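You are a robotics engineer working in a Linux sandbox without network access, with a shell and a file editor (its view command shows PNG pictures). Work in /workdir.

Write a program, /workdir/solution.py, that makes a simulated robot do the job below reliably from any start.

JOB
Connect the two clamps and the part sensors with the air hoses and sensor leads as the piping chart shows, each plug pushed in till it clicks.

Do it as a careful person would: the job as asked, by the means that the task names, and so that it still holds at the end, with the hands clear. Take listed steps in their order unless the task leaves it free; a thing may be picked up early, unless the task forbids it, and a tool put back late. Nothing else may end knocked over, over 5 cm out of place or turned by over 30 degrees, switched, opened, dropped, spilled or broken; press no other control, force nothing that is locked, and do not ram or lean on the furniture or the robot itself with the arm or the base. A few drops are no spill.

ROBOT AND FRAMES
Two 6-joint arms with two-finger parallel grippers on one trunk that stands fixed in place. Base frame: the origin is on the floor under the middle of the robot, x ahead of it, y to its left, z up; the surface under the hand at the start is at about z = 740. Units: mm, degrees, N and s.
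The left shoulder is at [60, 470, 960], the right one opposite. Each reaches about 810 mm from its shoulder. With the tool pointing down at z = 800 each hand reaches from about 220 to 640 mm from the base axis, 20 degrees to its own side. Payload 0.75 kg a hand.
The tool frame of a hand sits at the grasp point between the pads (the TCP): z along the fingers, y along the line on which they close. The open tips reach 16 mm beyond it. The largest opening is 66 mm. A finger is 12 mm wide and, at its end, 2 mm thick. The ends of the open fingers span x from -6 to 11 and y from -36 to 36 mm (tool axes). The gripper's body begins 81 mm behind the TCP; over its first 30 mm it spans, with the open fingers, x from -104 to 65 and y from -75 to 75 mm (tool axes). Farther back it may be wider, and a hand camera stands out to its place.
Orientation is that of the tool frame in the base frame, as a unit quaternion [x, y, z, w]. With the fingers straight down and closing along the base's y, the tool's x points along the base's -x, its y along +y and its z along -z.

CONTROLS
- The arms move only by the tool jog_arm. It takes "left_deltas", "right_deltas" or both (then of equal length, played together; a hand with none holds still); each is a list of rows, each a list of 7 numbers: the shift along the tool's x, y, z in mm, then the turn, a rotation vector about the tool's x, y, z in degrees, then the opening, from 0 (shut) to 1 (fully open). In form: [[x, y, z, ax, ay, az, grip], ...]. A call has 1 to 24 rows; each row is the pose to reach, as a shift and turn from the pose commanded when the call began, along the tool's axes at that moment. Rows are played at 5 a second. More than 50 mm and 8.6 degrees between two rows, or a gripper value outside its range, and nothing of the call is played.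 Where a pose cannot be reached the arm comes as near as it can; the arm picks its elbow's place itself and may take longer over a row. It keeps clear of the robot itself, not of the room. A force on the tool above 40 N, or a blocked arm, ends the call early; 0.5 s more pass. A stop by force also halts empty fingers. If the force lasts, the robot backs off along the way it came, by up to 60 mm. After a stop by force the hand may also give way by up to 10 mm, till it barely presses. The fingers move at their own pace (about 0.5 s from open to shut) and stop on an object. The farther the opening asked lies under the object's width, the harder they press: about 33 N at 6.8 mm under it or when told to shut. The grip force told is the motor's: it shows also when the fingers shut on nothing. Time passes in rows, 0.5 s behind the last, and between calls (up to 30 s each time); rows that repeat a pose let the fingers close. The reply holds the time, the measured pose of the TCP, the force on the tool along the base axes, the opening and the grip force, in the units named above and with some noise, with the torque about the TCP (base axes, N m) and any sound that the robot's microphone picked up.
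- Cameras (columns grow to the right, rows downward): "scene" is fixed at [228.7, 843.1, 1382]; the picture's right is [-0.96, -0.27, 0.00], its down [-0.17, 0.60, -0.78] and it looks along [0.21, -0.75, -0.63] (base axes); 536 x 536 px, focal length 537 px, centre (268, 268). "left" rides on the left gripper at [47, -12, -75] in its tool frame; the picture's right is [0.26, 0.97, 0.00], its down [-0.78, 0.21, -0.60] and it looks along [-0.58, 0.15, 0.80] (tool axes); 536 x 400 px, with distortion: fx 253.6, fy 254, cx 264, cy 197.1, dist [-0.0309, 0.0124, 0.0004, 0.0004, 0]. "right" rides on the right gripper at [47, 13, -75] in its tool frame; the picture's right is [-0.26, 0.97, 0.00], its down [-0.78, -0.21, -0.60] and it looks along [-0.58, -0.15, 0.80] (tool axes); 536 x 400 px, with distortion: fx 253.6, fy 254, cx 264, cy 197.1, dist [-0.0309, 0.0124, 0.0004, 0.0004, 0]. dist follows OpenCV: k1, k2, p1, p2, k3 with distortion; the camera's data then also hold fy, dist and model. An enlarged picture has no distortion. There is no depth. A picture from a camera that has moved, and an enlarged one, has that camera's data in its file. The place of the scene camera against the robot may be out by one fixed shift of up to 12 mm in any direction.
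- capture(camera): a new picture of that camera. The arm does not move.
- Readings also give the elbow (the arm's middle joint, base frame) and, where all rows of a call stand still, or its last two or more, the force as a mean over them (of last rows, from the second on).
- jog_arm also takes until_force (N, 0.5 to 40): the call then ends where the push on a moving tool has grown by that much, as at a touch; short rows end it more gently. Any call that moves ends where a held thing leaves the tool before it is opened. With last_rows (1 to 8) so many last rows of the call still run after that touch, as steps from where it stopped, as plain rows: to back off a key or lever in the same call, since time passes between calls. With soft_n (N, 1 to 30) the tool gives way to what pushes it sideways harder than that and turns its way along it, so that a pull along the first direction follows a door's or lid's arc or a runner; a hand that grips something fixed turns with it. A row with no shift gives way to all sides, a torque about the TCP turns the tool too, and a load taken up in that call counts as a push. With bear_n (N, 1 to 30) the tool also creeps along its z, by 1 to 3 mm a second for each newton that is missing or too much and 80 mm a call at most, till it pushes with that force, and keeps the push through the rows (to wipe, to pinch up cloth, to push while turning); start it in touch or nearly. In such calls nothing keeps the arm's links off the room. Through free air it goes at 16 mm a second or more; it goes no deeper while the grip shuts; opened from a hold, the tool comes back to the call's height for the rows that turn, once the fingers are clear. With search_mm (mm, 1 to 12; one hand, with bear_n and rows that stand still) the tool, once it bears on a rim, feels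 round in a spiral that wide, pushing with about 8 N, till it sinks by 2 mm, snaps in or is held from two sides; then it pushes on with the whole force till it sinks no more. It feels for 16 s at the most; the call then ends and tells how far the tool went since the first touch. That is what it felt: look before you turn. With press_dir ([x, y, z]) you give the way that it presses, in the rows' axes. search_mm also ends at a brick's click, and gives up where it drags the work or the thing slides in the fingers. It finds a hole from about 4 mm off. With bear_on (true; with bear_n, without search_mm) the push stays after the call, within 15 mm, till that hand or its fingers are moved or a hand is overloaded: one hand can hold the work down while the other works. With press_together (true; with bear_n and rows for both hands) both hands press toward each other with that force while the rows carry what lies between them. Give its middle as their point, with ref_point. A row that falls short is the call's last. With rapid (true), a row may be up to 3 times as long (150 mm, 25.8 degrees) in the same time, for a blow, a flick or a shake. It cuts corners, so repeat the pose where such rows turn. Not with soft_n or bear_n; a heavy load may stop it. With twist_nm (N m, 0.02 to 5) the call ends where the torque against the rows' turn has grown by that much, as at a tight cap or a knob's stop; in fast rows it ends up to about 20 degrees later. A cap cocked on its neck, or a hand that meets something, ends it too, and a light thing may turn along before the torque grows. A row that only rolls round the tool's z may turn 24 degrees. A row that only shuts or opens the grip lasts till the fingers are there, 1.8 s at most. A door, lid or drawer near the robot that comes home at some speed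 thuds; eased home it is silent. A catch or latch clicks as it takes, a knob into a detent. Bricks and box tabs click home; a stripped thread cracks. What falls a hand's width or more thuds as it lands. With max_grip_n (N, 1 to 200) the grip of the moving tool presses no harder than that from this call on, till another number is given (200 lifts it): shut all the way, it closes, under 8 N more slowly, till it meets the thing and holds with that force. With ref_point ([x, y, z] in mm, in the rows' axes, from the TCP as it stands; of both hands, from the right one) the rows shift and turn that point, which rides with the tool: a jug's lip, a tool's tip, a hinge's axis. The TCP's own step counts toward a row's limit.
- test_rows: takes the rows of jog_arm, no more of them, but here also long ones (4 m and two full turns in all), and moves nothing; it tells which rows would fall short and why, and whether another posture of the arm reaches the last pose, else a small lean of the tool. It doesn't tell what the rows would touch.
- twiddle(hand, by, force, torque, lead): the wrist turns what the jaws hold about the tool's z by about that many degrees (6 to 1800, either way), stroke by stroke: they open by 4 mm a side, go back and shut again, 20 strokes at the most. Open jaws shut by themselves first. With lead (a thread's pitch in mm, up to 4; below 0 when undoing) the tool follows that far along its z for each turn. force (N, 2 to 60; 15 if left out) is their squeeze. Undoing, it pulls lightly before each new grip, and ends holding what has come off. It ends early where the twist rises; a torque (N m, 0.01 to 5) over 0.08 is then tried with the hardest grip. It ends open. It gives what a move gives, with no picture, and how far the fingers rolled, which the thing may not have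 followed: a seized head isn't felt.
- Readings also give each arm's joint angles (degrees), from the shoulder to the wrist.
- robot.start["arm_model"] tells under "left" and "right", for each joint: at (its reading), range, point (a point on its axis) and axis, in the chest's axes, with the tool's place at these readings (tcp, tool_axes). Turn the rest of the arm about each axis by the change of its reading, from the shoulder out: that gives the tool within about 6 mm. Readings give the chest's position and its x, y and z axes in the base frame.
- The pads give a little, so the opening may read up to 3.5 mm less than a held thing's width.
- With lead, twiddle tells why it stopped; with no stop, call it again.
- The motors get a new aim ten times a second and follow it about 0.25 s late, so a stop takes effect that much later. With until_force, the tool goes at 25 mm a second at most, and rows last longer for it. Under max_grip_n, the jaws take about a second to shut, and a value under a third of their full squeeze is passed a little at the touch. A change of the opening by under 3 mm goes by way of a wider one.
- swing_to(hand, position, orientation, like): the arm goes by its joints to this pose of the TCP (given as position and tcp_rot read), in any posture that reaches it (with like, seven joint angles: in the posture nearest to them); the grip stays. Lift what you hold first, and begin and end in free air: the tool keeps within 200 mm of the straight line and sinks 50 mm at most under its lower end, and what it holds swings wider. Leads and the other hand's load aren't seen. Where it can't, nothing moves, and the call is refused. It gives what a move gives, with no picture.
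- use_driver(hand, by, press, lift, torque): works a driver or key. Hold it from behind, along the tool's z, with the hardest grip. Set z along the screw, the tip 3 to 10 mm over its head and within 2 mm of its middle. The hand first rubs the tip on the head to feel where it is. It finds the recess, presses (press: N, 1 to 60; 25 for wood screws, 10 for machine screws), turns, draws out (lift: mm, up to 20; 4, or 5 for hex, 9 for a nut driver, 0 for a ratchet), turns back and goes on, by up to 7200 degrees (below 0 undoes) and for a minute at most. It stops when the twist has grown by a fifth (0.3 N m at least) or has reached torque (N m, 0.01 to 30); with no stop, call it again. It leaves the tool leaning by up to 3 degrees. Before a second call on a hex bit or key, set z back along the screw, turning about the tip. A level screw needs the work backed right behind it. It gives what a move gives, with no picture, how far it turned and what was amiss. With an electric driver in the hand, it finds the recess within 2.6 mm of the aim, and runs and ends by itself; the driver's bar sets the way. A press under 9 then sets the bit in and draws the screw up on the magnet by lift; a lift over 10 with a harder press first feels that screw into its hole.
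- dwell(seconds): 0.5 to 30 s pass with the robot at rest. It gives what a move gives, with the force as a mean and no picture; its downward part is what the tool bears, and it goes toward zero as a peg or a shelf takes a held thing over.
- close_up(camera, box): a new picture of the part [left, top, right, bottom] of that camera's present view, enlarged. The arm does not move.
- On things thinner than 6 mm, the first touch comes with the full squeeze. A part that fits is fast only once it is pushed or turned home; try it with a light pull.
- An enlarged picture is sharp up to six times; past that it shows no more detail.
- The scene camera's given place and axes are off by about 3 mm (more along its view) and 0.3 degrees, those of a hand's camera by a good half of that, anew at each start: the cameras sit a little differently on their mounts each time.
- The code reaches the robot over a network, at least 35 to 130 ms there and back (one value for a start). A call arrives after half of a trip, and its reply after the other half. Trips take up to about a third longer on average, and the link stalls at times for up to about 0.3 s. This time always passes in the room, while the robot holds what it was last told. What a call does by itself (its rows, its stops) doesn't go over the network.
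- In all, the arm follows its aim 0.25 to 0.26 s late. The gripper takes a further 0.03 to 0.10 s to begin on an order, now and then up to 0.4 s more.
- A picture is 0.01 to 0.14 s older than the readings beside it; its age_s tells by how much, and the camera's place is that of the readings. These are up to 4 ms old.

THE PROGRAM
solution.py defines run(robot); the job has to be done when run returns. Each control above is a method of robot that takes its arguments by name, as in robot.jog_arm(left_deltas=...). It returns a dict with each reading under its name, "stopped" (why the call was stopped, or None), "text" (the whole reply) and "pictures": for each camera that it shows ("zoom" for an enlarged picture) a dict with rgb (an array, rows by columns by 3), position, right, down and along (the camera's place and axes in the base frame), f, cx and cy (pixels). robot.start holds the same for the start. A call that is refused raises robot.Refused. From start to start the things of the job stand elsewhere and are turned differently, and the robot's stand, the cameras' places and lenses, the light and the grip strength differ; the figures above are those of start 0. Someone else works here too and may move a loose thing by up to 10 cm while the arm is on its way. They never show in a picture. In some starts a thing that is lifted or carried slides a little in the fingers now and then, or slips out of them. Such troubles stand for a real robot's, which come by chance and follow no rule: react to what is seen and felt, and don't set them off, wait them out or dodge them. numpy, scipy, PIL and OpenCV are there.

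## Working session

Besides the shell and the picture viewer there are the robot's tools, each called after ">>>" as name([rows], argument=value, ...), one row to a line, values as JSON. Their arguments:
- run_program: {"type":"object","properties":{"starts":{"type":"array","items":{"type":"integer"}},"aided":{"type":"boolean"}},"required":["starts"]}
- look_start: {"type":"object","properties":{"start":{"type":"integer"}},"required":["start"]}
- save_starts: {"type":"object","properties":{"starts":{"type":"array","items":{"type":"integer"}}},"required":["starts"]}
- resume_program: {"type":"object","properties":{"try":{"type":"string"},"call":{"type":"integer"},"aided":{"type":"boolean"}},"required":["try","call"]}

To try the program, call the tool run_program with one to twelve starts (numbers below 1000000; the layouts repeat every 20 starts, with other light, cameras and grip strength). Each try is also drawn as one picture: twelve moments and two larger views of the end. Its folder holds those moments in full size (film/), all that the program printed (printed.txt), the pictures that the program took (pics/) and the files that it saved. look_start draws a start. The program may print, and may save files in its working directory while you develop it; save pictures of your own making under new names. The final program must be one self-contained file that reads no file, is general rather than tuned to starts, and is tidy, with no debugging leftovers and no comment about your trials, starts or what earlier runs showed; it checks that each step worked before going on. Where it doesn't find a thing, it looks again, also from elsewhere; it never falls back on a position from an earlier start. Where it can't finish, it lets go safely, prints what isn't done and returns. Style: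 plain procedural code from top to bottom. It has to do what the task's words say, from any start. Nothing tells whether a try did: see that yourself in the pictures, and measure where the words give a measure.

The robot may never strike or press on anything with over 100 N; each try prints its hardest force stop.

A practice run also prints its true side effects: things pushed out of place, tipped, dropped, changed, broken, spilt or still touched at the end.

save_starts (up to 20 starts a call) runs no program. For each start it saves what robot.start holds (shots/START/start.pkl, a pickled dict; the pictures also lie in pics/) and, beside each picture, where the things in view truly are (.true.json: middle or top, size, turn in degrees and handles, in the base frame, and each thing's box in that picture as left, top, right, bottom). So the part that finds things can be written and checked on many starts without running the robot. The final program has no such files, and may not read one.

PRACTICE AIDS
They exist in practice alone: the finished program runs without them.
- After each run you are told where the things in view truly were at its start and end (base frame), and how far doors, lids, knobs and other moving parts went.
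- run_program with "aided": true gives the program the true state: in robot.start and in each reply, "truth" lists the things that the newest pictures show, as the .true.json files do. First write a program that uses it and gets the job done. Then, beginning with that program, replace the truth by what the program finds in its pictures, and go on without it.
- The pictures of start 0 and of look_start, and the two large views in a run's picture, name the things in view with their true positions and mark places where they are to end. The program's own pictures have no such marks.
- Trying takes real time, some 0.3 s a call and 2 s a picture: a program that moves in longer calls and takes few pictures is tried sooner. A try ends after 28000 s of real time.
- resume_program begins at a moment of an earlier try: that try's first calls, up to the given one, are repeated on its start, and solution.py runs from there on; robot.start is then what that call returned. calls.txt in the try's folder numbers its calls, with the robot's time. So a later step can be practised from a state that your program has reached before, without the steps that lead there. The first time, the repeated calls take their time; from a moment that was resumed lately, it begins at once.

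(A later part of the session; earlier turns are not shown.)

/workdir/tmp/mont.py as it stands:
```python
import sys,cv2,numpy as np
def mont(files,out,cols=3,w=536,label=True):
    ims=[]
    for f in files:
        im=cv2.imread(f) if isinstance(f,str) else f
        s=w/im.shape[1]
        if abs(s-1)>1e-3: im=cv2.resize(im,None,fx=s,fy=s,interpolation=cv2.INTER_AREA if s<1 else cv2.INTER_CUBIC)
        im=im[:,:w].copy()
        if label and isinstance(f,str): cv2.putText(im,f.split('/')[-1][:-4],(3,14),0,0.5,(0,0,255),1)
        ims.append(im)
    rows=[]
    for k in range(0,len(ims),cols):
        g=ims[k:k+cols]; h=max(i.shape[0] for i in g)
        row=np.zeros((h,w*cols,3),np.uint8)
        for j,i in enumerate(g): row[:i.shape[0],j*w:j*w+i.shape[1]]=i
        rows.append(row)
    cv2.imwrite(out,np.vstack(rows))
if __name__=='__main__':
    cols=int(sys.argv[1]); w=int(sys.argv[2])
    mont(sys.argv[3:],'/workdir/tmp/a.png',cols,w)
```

>>> run_program(starts=[120,121,122,123,124,125,126,127,128,129])

```text
start 120: the program ran to its end; ended at 947 s after 593 calls; force stops 0; side effects: none; picture: runs/032_start120/film.png
truly, at the start (base frame, mm): blue air hose middle [259.0, 287.0, 744.0]; blue hose plug middle [262.0, 462.0, 748.0], turned -80.0 degrees; blue hose plug middle [256.0, 112.0, 748.0], turned -119.0 degrees; black air hose middle [296.0, 238.0, 744.0]; black hose plug middle [302.0, 413.0, 748.0], turned -129.0 degrees; black hose plug middle [290.0, 63.0, 748.0], turned -74.0 degrees; yellow sensor lead middle [387.0, 290.0, 744.0]; yellow sensor plug middle [372.0, 469.0, 748.0], turned -180.0 degrees; yellow sensor plug middle [407.0, 113.0, 748.0], turned -17.0 degrees; yellow sensor lead middle [403.0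, 198.0, 744.0]; yellow sensor plug middle [411.0, 377.0, 748.0], turned -109.0 degrees; yellow sensor plug middle [393.0, 20.0, 748.0], turned -88.0 degrees; blue air hose middle [249.0, -128.0, 744.0]; blue hose plug middle [233.0, 46.0, 748.0], turned -75.0 degrees; blue hose plug middle [265.0, -302.0, 748.0], turned -110.0 degrees; black air hose middle [279.0, -212.0, 744.0]
truly, at the end (base frame, mm): blue air hose middle [461.0, 109.0, 892.0]; blue hose plug middle [472.0, 54.0, 801.0], turned 142.0 degrees; blue hose plug middle [472.0, 157.0, 801.0], turned 152.0 degrees; black air hose middle [474.0, 117.0, 884.0]; black hose plug middle [472.0, 18.0, 801.0], turned 107.0 degrees; black hose plug middle [472.0, 210.0, 801.0], turned -178.0 degrees; yellow sensor lead middle [512.0, 164.0, 879.0]; yellow sensor plug middle [552.0, 54.0, 803.0], turned 66.0 degrees; yellow sensor plug middle [472.0, 265.0, 803.0], turned -167.0 degrees; yellow sensor lead middle [535.0, 105.0, 889.0]; yellow sensor plug middle [552.0, 18.0, 803.0], turned 68.0 degrees; yellow sensor plug middle [552.0, 162.0, 803.0], turned -169.0 degrees; blue air hose middle [467.0, -90.0, 891.0]; blue hose plug middle [472.0, -157.0, 801.0], turned 17.0 degrees; blue hose plug middle [472.0, -18.0, 801.0], turned 41.0 degrees; black air hose middle [468.0, -135.0, 890.0]
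All eight lines are connected.

start 121: the program ran to its end; ended at 948 s after 571 calls; force stops 0; side effects: none; picture: runs/032_start121/film.png
truly, at the start (base frame, mm): blue air hose middle [300.0, 79.0, 744.0]; blue hose plug middle [314.0, 254.0, 748.0], turned -83.0 degrees; blue hose plug middle [287.0, -95.0, 748.0], turned -122.0 degrees; black air hose middle [351.0, 46.0, 744.0]; black hose plug middle [361.0, 221.0, 748.0], turned -131.0 degrees; black hose plug middle [341.0, -128.0, 748.0], turned -75.0 degrees; yellow sensor lead middle [422.0, 142.0, 744.0]; yellow sensor plug middle [390.0, 318.0, 748.0], turned -115.0 degrees; yellow sensor plug middle [458.0, -34.0, 748.0], turned -77.0 degrees; yellow sensor lead middle [451.0, 51.0, 744.0]; yellow sensor plug middle [459.0, 230.0, 748.0], turned -111.0 degrees; yellow sensor plug middle [442.0, -128.0, 748.0], turned -83.0 degrees; blue air hose middle [300.0, -402.0, 744.0]; blue hose plug middle [308.0, -227.0, 748.0], turned -82.0 degrees; blue hose plug middle [291.0, -577.0, 748.0], turned -121.0 degrees; black air hose middle [359.0, -381.0, 744.0]
truly, at the end (base frame, mm): blue air hose middle [528.0, -38.0, 894.0]; blue hose plug middle [522.0, -95.0, 801.0], turned 99.0 degrees; blue hose plug middle [522.0, 7.0, 801.0], turned -178.0 degrees; black air hose middle [518.0, -40.0, 882.0]; black hose plug middle [522.0, 60.0, 801.0], turned 33.0 degrees; black hose plug middle [522.0, -132.0, 801.0], turned 179.0 degrees; yellow sensor lead middle [616.0, -63.0, 894.0]; yellow sensor plug middle [602.0, 12.0, 803.0], turned -12.0 degrees; yellow sensor plug middle [602.0, -132.0, 803.0], turned 135.0 degrees; yellow sensor lead middle [571.0, 11.0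, 880.0]; yellow sensor plug middle [522.0, 115.0, 803.0], turned -18.0 degrees; yellow sensor plug middle [602.0, -96.0, 803.0], turned 164.0 degrees; blue air hose middle [516.0, -242.0, 890.0]; blue hose plug middle [522.0, -307.0, 801.0], turned -1.0 degrees; blue hose plug middle [522.0, -168.0, 801.0], turned 57.0 degrees; black air hose middle [517.0, -286.0, 890.0]
All eight lines are connected.

start 122: the program ran to its end; ended at 998 s after 618 calls; force stops 0; side effects: none; picture: runs/032_start122/film.png
truly, at the start (base frame, mm): blue air hose middle [313.0, 334.0, 744.0]; blue hose plug middle [319.0, 509.0, 748.0], turned -81.0 degrees; blue hose plug middle [308.0, 159.0, 748.0], turned -120.0 degrees; black air hose middle [507.0, 339.0, 781.0]; black hose plug middle [467.0, 500.0, 750.0], turned -76.0 degrees; black hose plug middle [610.0, 205.0, 798.0], turned -7.0 degrees; yellow sensor lead middle [400.0, 284.0, 744.0]; yellow sensor plug middle [400.0, 463.0, 748.0], turned -106.0 degrees; yellow sensor plug middle [399.0, 105.0, 748.0], turned -73.0 degrees; yellow sensor lead middle [457.0, 257.0, 744.0]; yellow sensor plug middle [462.0, 436.0, 748.0], turned -115.0 degrees; yellow sensor plug middle [455.0, 78.0, 748.0], turned -25.0 degrees; blue air hose middle [290.0, -136.0, 744.0]; blue hose plug middle [299.0, 39.0, 748.0], turned -82.0 degrees; blue hose plug middle [281.0, -311.0, 748.0], turned -121.0 degrees; black air hose middle [342.0, -193.0, 744.0]
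truly, at the end (base frame, mm): blue air hose middle [526.0, 155.0, 894.0]; blue hose plug middle [522.0, 104.0, 801.0], turned 106.0 degrees; blue hose plug middle [522.0, 207.0, 801.0], turned -177.0 degrees; black air hose middle [513.0, 168.0, 883.0]; black hose plug middle [522.0, 68.0, 801.0], turned 92.0 degrees; black hose plug middle [522.0, 260.0, 801.0], turned -167.0 degrees; yellow sensor lead middle [593.0, 153.0, 892.0]; yellow sensor plug middle [602.0, 68.0, 803.0], turned 91.0 degrees; yellow sensor plug middle [602.0, 212.0, 803.0], turned -169.0 degrees; yellow sensor lead middle [560.0, 215.0, 877.0]; yellow sensor plug middle [602.0, 104.0, 803.0], turned 56.0 degrees; yellow sensor plug middle [523.0, 315.0, 803.0], turned -151.0 degrees; blue air hose middle [517.0, -44.0, 890.0]; blue hose plug middle [522.0, -107.0, 801.0], turned 14.0 degrees; blue hose plug middle [522.0, 31.0, 801.0], turned 68.0 degrees; black air hose middle [522.0, -81.0, 889.0]
All eight lines are connected.

start 123: the program ran to its end; ended at 966 s after 567 calls; force stops 0; side effects: none; picture: runs/032_start123/film.png
truly, at the start (base frame, mm): blue air hose middle [355.0, 230.0, 744.0]; blue hose plug middle [349.0, 405.0, 748.0], turned -78.0 degrees; blue hose plug middle [361.0, 55.0, 748.0], turned -113.0 degrees; black air hose middle [278.0, 140.0, 744.0]; black hose plug middle [273.0, 315.0, 748.0], turned -125.0 degrees; black hose plug middle [284.0, -35.0, 748.0], turned -70.0 degrees; yellow sensor lead middle [330.0, 108.0, 744.0]; yellow sensor plug middle [329.0, 287.0, 748.0], turned -105.0 degrees; yellow sensor plug middle [332.0, -71.0, 748.0], turned -73.0 degrees; yellow sensor lead middle [396.0, 115.0,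 744.0]; yellow sensor plug middle [378.0, 293.0, 748.0], turned -100.0 degrees; yellow sensor plug middle [413.0, -64.0, 748.0], turned -68.0 degrees; blue air hose middle [242.0, -339.0, 744.0]; blue hose plug middle [245.0, -164.0, 748.0], turned -80.0 degrees; blue hose plug middle [238.0, -514.0, 748.0], turned -119.0 degrees; black air hose middle [398.0, -401.0, 746.0]
truly, at the end (base frame, mm): blue air hose middle [485.0, -10.0, 888.0]; blue hose plug middle [472.0, 57.0, 801.0], turned 173.0 degrees; black air hose middle [467.0, 18.0, 884.0]; black hose plug middle [472.0, -82.0, 801.0], turned 77.0 degrees; black hose plug middle [472.0, 110.0, 801.0], turned -176.0 degrees; yellow sensor lead middle [564.0, -16.0, 893.0]; yellow sensor plug middle [552.0, 62.0, 803.0], turned -3.0 degrees; yellow sensor plug middle [552.0, -82.0, 803.0], turned 122.0 degrees; yellow sensor lead middle [513.0, 62.0, 877.0]; yellow sensor plug middle [552.0, -46.0, 803.0], turned -21.0 degrees; yellow sensor plug middle [471.0, 165.0, 803.0], turned -144.0 degrees; blue air hose middle [472.0, -188.0, 891.0]; blue hose plug middle [472.0, -257.0, 801.0], turned 25.0 degrees; blue hose plug middle [472.0, -118.0, 801.0], turned 53.0 degrees; black air hose middle [476.0, -231.0, 889.0]; black hose plug middle [472.0, -154.0, 801.0], turned 93.0 degrees
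All eight lines are connected.

start 124: the program ran to its end; ended at 917 s after 561 calls; force stops 0; side effects: none; picture: runs/032_start124/film.png
truly, at the start (base frame, mm): blue air hose middle [268.0, 132.0, 744.0]; blue hose plug middle [267.0, 307.0, 748.0], turned -78.0 degrees; blue hose plug middle [270.0, -43.0, 748.0], turned -118.0 degrees; black air hose middle [303.0, 122.0, 744.0]; black hose plug middle [303.0, 297.0, 748.0], turned -126.0 degrees; black hose plug middle [303.0, -53.0, 748.0], turned -74.0 degrees; yellow sensor lead middle [346.0, 122.0, 744.0]; yellow sensor plug middle [346.0, 301.0, 748.0], turned -105.0 degrees; yellow sensor plug middle [346.0, -57.0, 748.0], turned -74.0 degrees; yellow sensor lead middle [398.0, 151.0, 744.0]; yellow sensor plug middle [382.0, 329.0, 748.0], turned -101.0 degrees; yellow sensor plug middle [414.0, -27.0, 748.0], turned -68.0 degrees; blue hose plug middle [233.0, -160.0, 748.0], turned -79.0 degrees; blue hose plug middle [231.0, -510.0, 748.0], turned -118.0 degrees; black air hose middle [296.0, -300.0, 744.0]; black hose plug middle [292.0, -126.0, 748.0], turned -126.0 degrees
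truly, at the end (base frame, mm): blue air hose middle [473.0, 9.0, 894.0]; blue hose plug middle [472.0, -46.0, 801.0], turned 121.0 degrees; blue hose plug middle [472.0, 57.0, 801.0], turned 171.0 degrees; black air hose middle [463.0, 18.0, 883.0]; black hose plug middle [472.0, -82.0, 801.0], turned 103.0 degrees; black hose plug middle [472.0, 110.0, 801.0], turned -171.0 degrees; yellow sensor lead middle [538.0, 23.0, 867.0]; yellow sensor plug middle [552.0, -82.0, 803.0], turned 60.0 degrees; yellow sensor plug middle [552.0, 62.0, 803.0], turned -180.0 degrees; yellow sensor lead middle [507.0, 62.0, 879.0]; yellow sensor plug middle [552.0, -46.0, 803.0], turned 10.0 degrees; yellow sensor plug middle [472.0, 165.0, 803.0], turned -169.0 degrees; blue air hose middle [467.0, -190.0, 891.0]; blue hose plug middle [472.0, -257.0, 801.0], turned 26.0 degrees; blue hose plug middle [472.0, -118.0, 801.0], turned 27.0 degrees; black air hose middle [468.0, -236.0, 890.0]
All eight lines are connected.

start 125: the program ran to its end; ended at 928 s after 564 calls; force stops 0; side effects: none; picture: runs/032_start125/film.png
truly, at the start (base frame, mm): blue air hose middle [251.0, 210.0, 744.0]; blue hose plug middle [252.0, 385.0, 748.0], turned -79.0 degrees; blue hose plug middle [250.0, 35.0, 748.0], turned -118.0 degrees; black air hose middle [301.0, 236.0, 744.0]; black hose plug middle [303.0, 411.0, 748.0], turned -128.0 degrees; black hose plug middle [299.0, 61.0, 748.0], turned -72.0 degrees; yellow sensor lead middle [353.0, 222.0, 744.0]; yellow sensor plug middle [351.0, 401.0, 748.0], turned -105.0 degrees; yellow sensor plug middle [355.0, 43.0, 748.0], turned -72.0 degrees; yellow sensor lead middle [414.0, 296.0, 744.0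]; yellow sensor plug middle [441.0, 472.0, 748.0], turned -122.0 degrees; yellow sensor plug middle [421.0, 118.0, 748.0], turned -101.0 degrees; blue air hose middle [264.0, -226.0, 744.0]; blue hose plug middle [268.0, -51.0, 748.0], turned -80.0 degrees; blue hose plug middle [261.0, -401.0, 748.0], turned -119.0 degrees; black air hose middle [303.0, -222.0, 744.0]
truly, at the end (base frame, mm): blue air hose middle [460.0, 110.0, 892.0]; blue hose plug middle [472.0, 54.0, 801.0], turned 122.0 degrees; blue hose plug middle [472.0, 157.0, 801.0], turned 162.0 degrees; black air hose middle [474.0, 118.0, 884.0]; black hose plug middle [472.0, 18.0, 801.0], turned 92.0 degrees; black hose plug middle [472.0, 210.0, 801.0], turned -176.0 degrees; yellow sensor lead middle [535.0, 109.0, 886.0]; yellow sensor plug middle [552.0, 18.0, 803.0], turned 67.0 degrees; yellow sensor plug middle [552.0, 162.0, 803.0], turned 154.0 degrees; yellow sensor lead middle [523.0, 163.0, 876.0]; yellow sensor plug middle [552.0, 54.0, 803.0], turned -6.0 degrees; yellow sensor plug middle [472.0, 265.0, 803.0], turned -143.0 degrees; blue air hose middle [467.0, -92.0, 891.0]; blue hose plug middle [472.0, -157.0, 801.0], turned 11.0 degrees; blue hose plug middle [472.0, -18.0, 801.0], turned 55.0 degrees; black air hose middle [469.0, -135.0, 890.0]
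All eight lines are connected.

start 126: the program ran to its end; ended at 938 s after 563 calls; force stops 0; side effects: none; picture: runs/032_start126/film.png
truly, at the start (base frame, mm): blue air hose middle [247.0, 132.0, 744.0]; blue hose plug middle [252.0, 307.0, 748.0], turned -80.0 degrees; blue hose plug middle [242.0, -43.0, 748.0], turned -120.0 degrees; black air hose middle [353.0, 192.0, 746.0]; black hose plug middle [330.0, 365.0, 748.0], turned -83.0 degrees; black hose plug middle [368.0, 17.0, 748.0], turned 11.0 degrees; yellow sensor lead middle [347.0, 102.0, 744.0]; yellow sensor plug middle [357.0, 280.0, 748.0], turned 94.0 degrees; yellow sensor plug middle [349.0, -77.0, 748.0], turned -62.0 degrees; yellow sensor lead middle [404.0, 127.0, 744.0]; yellow sensor plug middle [397.0, 306.0, 748.0], turned -103.0 degrees; yellow sensor plug middle [412.0, -52.0, 748.0], turned -71.0 degrees; blue air hose middle [253.0, -356.0, 744.0]; blue hose plug middle [243.0, -181.0, 748.0], turned -75.0 degrees; blue hose plug middle [263.0, -530.0, 748.0], turned -115.0 degrees; black air hose middle [302.0, -340.0, 744.0]
truly, at the end (base frame, mm): blue air hose middle [478.0, 4.0, 894.0]; blue hose plug middle [472.0, -46.0, 801.0], turned 118.0 degrees; blue hose plug middle [472.0, 57.0, 801.0], turned 154.0 degrees; black air hose middle [464.0, 18.0, 884.0]; black hose plug middle [472.0, -82.0, 801.0], turned 87.0 degrees; black hose plug middle [472.0, 110.0, 801.0], turned -170.0 degrees; yellow sensor lead middle [508.0, 65.0, 877.0]; yellow sensor plug middle [552.0, -46.0, 803.0], turned 70.0 degrees; yellow sensor plug middle [472.0, 165.0, 803.0], turned -170.0 degrees; yellow sensor lead middle [564.0, -13.0,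 893.0]; yellow sensor plug middle [552.0, 62.0, 803.0], turned 0.0 degrees; yellow sensor plug middle [552.0, -82.0, 803.0], turned 119.0 degrees; blue air hose middle [467.0, -190.0, 891.0]; blue hose plug middle [472.0, -257.0, 801.0], turned 20.0 degrees; blue hose plug middle [472.0, -118.0, 801.0], turned 42.0 degrees; black air hose middle [469.0, -234.0, 890.0]
All eight lines are connected.

start 127: the program ran to its end; ended at 935 s after 567 calls; force stops 0; side effects: none; picture: runs/032_start127/film.png
truly, at the start (base frame, mm): blue air hose middle [295.0, 161.0, 744.0]; blue hose plug middle [299.0, 336.0, 748.0], turned -80.0 degrees; blue hose plug middle [291.0, -14.0, 748.0], turned -120.0 degrees; black air hose middle [350.0, 117.0, 744.0]; black hose plug middle [356.0, 292.0, 748.0], turned -129.0 degrees; black hose plug middle [345.0, -58.0, 748.0], turned -73.0 degrees; yellow sensor lead middle [396.0, 122.0, 744.0]; yellow sensor plug middle [396.0, 301.0, 748.0], turned -105.0 degrees; yellow sensor plug middle [396.0, -57.0, 748.0], turned -74.0 degrees; yellow sensor lead middle [461.0, 167.0, 744.0]; yellow sensor plug middle [450.0, 346.0, 748.0], turned -102.0 degrees; yellow sensor plug middle [473.0, -12.0, 748.0], turned -69.0 degrees; blue air hose middle [284.0, -255.0, 744.0]; blue hose plug middle [287.0, -80.0, 748.0], turned -80.0 degrees; blue hose plug middle [282.0, -430.0, 748.0], turned -119.0 degrees; black air hose middle [341.0, -359.0, 744.0]
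truly, at the end (base frame, mm): blue air hose middle [529.0, 5.0, 894.0]; blue hose plug middle [522.0, -46.0, 801.0], turned 127.0 degrees; blue hose plug middle [522.0, 57.0, 801.0], turned 173.0 degrees; black air hose middle [518.0, 11.0, 884.0]; black hose plug middle [522.0, 110.0, 801.0], turned -12.0 degrees; black hose plug middle [522.0, -82.0, 801.0], turned 150.0 degrees; yellow sensor lead middle [608.0, -14.0, 894.0]; yellow sensor plug middle [602.0, 62.0, 803.0], turned -14.0 degrees; yellow sensor plug middle [602.0, -82.0, 803.0], turned 93.0 degrees; yellow sensor lead middle [573.0, 58.0, 879.0]; yellow sensor plug middle [523.0, 165.0, 804.0], turned -11.0 degrees; blue air hose middle [515.0, -192.0, 890.0]; blue hose plug middle [522.0, -257.0, 801.0], turned 8.0 degrees; blue hose plug middle [522.0, -118.0, 801.0], turned 42.0 degrees; black air hose middle [517.0, -236.0, 890.0]; black hose plug middle [522.0, -310.0, 801.0], turned -1.0 degrees
All eight lines are connected.

start 128: the program ran to its end; ended at 925 s after 563 calls; force stops 0; side effects: none; picture: runs/032_start128/film.png
truly, at the start (base frame, mm): blue air hose middle [243.0, 308.0, 744.0]; blue hose plug middle [240.0, 483.0, 748.0], turned -78.0 degrees; blue hose plug middle [245.0, 133.0, 748.0], turned -117.0 degrees; black air hose middle [294.0, 300.0, 744.0]; black hose plug middle [285.0, 474.0, 748.0], turned -124.0 degrees; black hose plug middle [303.0, 125.0, 748.0], turned -69.0 degrees; yellow sensor lead middle [353.0, 307.0, 744.0]; yellow sensor plug middle [354.0, 486.0, 748.0], turned -106.0 degrees; yellow sensor plug middle [352.0, 128.0, 748.0], turned -73.0 degrees; yellow sensor lead middle [404.0, 283.0, 744.0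]; yellow sensor plug middle [396.0, 462.0, 748.0], turned -103.0 degrees; yellow sensor plug middle [413.0, 105.0, 748.0], turned -70.0 degrees; blue air hose middle [237.0, -137.0, 744.0]; blue hose plug middle [235.0, 38.0, 748.0], turned -78.0 degrees; blue hose plug middle [239.0, -312.0, 748.0], turned -117.0 degrees; black air hose middle [290.0, -139.0, 744.0]
truly, at the end (base frame, mm): blue air hose middle [475.0, 155.0, 894.0]; blue hose plug middle [472.0, 104.0, 801.0], turned 120.0 degrees; blue hose plug middle [472.0, 207.0, 801.0], turned 177.0 degrees; black air hose middle [464.0, 166.0, 883.0]; black hose plug middle [472.0, 68.0, 801.0], turned 115.0 degrees; black hose plug middle [472.0, 260.0, 801.0], turned 180.0 degrees; yellow sensor lead middle [536.0, 154.0, 889.0]; yellow sensor plug middle [552.0, 68.0, 803.0], turned 89.0 degrees; yellow sensor plug middle [552.0, 212.0, 803.0], turned -179.0 degrees; yellow sensor lead middle [515.0, 213.0, 878.0]; yellow sensor plug middle [552.0, 104.0, 803.0], turned 18.0 degrees; yellow sensor plug middle [472.0, 315.0, 803.0], turned -160.0 degrees; blue air hose middle [466.0, -41.0, 890.0]; blue hose plug middle [472.0, -107.0, 801.0], turned 15.0 degrees; blue hose plug middle [472.0, 32.0, 801.0], turned 42.0 degrees; black air hose middle [466.0, -87.0, 889.0]
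All eight lines are connected.

start 129: the program ran to its end; ended at 935 s after 559 calls; force stops 0; side effects: none; picture: runs/032_start129/film.png
truly, at the start (base frame, mm): blue air hose middle [284.0, 94.0, 744.0]; blue hose plug middle [290.0, 269.0, 748.0], turned -81.0 degrees; blue hose plug middle [277.0, -81.0, 748.0], turned -120.0 degrees; black air hose middle [342.0, 107.0, 744.0]; black hose plug middle [339.0, 282.0, 748.0], turned -126.0 degrees; black hose plug middle [345.0, -68.0, 748.0], turned -71.0 degrees; yellow sensor lead middle [386.0, 113.0, 744.0]; yellow sensor plug middle [378.0, 292.0, 748.0], turned -103.0 degrees; yellow sensor plug middle [395.0, -65.0, 748.0], turned -70.0 degrees; yellow sensor lead middle [460.0, 177.0, 744.0]; yellow sensor plug middle [482.0, 354.0, 748.0], turned 106.0 degrees; yellow sensor plug middle [462.0, -2.0, 748.0], turned 91.0 degrees; blue air hose middle [290.0, -348.0, 744.0]; blue hose plug middle [294.0, -173.0, 748.0], turned -80.0 degrees; blue hose plug middle [286.0, -523.0, 748.0], turned -119.0 degrees; black air hose middle [452.0, -423.0, 746.0]
truly, at the end (base frame, mm): blue air hose middle [527.0, 5.0, 894.0]; blue hose plug middle [522.0, -46.0, 801.0], turned 130.0 degrees; blue hose plug middle [522.0, 57.0, 801.0], turned 173.0 degrees; black air hose middle [516.0, 12.0, 883.0]; black hose plug middle [522.0, 110.0, 801.0], turned -1.0 degrees; black hose plug middle [521.0, -82.0, 801.0], turned 95.0 degrees; yellow sensor lead middle [554.0, 65.0, 869.0]; yellow sensor plug middle [602.0, -46.0, 803.0], turned 6.0 degrees; yellow sensor plug middle [522.0, 165.0, 803.0], turned -169.0 degrees; yellow sensor lead middle [606.0, -14.0, 894.0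]; yellow sensor plug middle [602.0, 62.0, 803.0], turned -3.0 degrees; yellow sensor plug middle [602.0, -82.0, 803.0], turned 90.0 degrees; blue air hose middle [521.0, -193.0, 891.0]; blue hose plug middle [522.0, -257.0, 801.0], turned 0.0 degrees; blue hose plug middle [522.0, -118.0, 801.0], turned 98.0 degrees; black air hose middle [526.0, -230.0, 889.0]
All eight lines are connected.
```

```bash
cd /workdir; cat tmp/endv.py; ls runs/032_start120; timeout 200 python3 tmp/endv.py 4 4 032_start120 032_start121 032_start122
```

```text
import sys,glob,cv2
sys.path.insert(0,'/workdir/tmp')
from mont import mont
n=int(sys.argv[1]); cols=int(sys.argv[2]); ims=[]
for r in sys.argv[3:]:
    fs=sorted(f for f in glob.glob(f'/workdir/runs/{r}/pics/*.png') if 'zoom' not in f and 'scene' not in f)[-4:]
    for f in fs[:n]:
        im=cv2.imread(f); cv2.putText(im,r[4:]+' '+f.split('/')[-1][:-4],(3,14),0,0.5,(0,0,255),1); ims.append(im)
mont(ims,'/workdir/tmp/a.png',cols,536)
calls.txt
film
film.png
pics
printed.txt
solution.py
```

View /workdir/tmp/a.png

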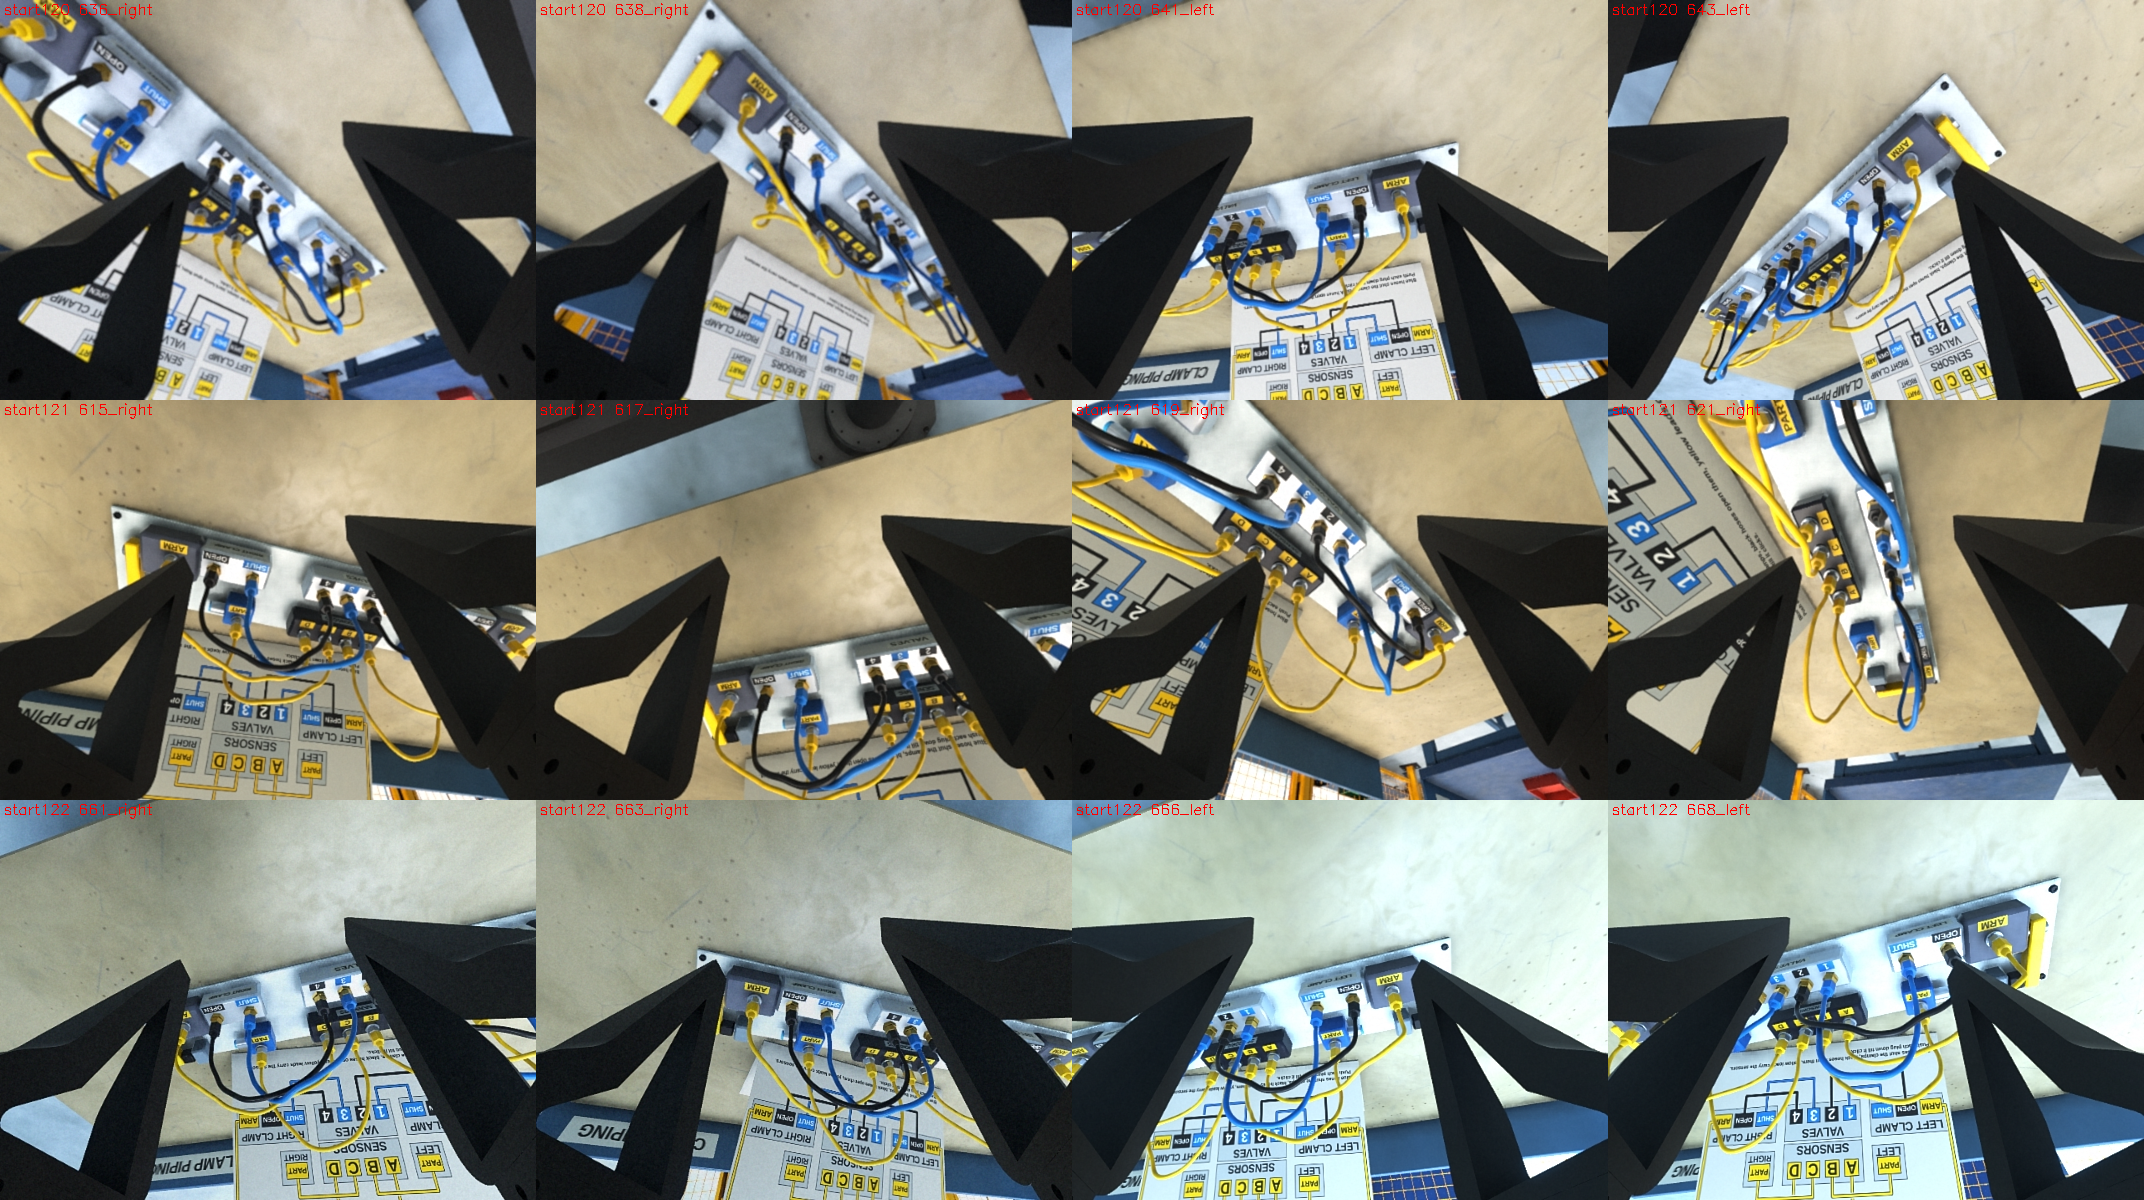

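```bash
cd /workdir; timeout 200 python3 tmp/endv.py 4 4 032_start123 032_start124 032_start125; cp tmp/a.png tmp/e1.png;  timeout 200 python3 tmp/endv.py 4 4 032_start126 032_start127 032_start128 032_start129; cp tmp/a.png tmp/e2.png
```

```text
(no output)
```

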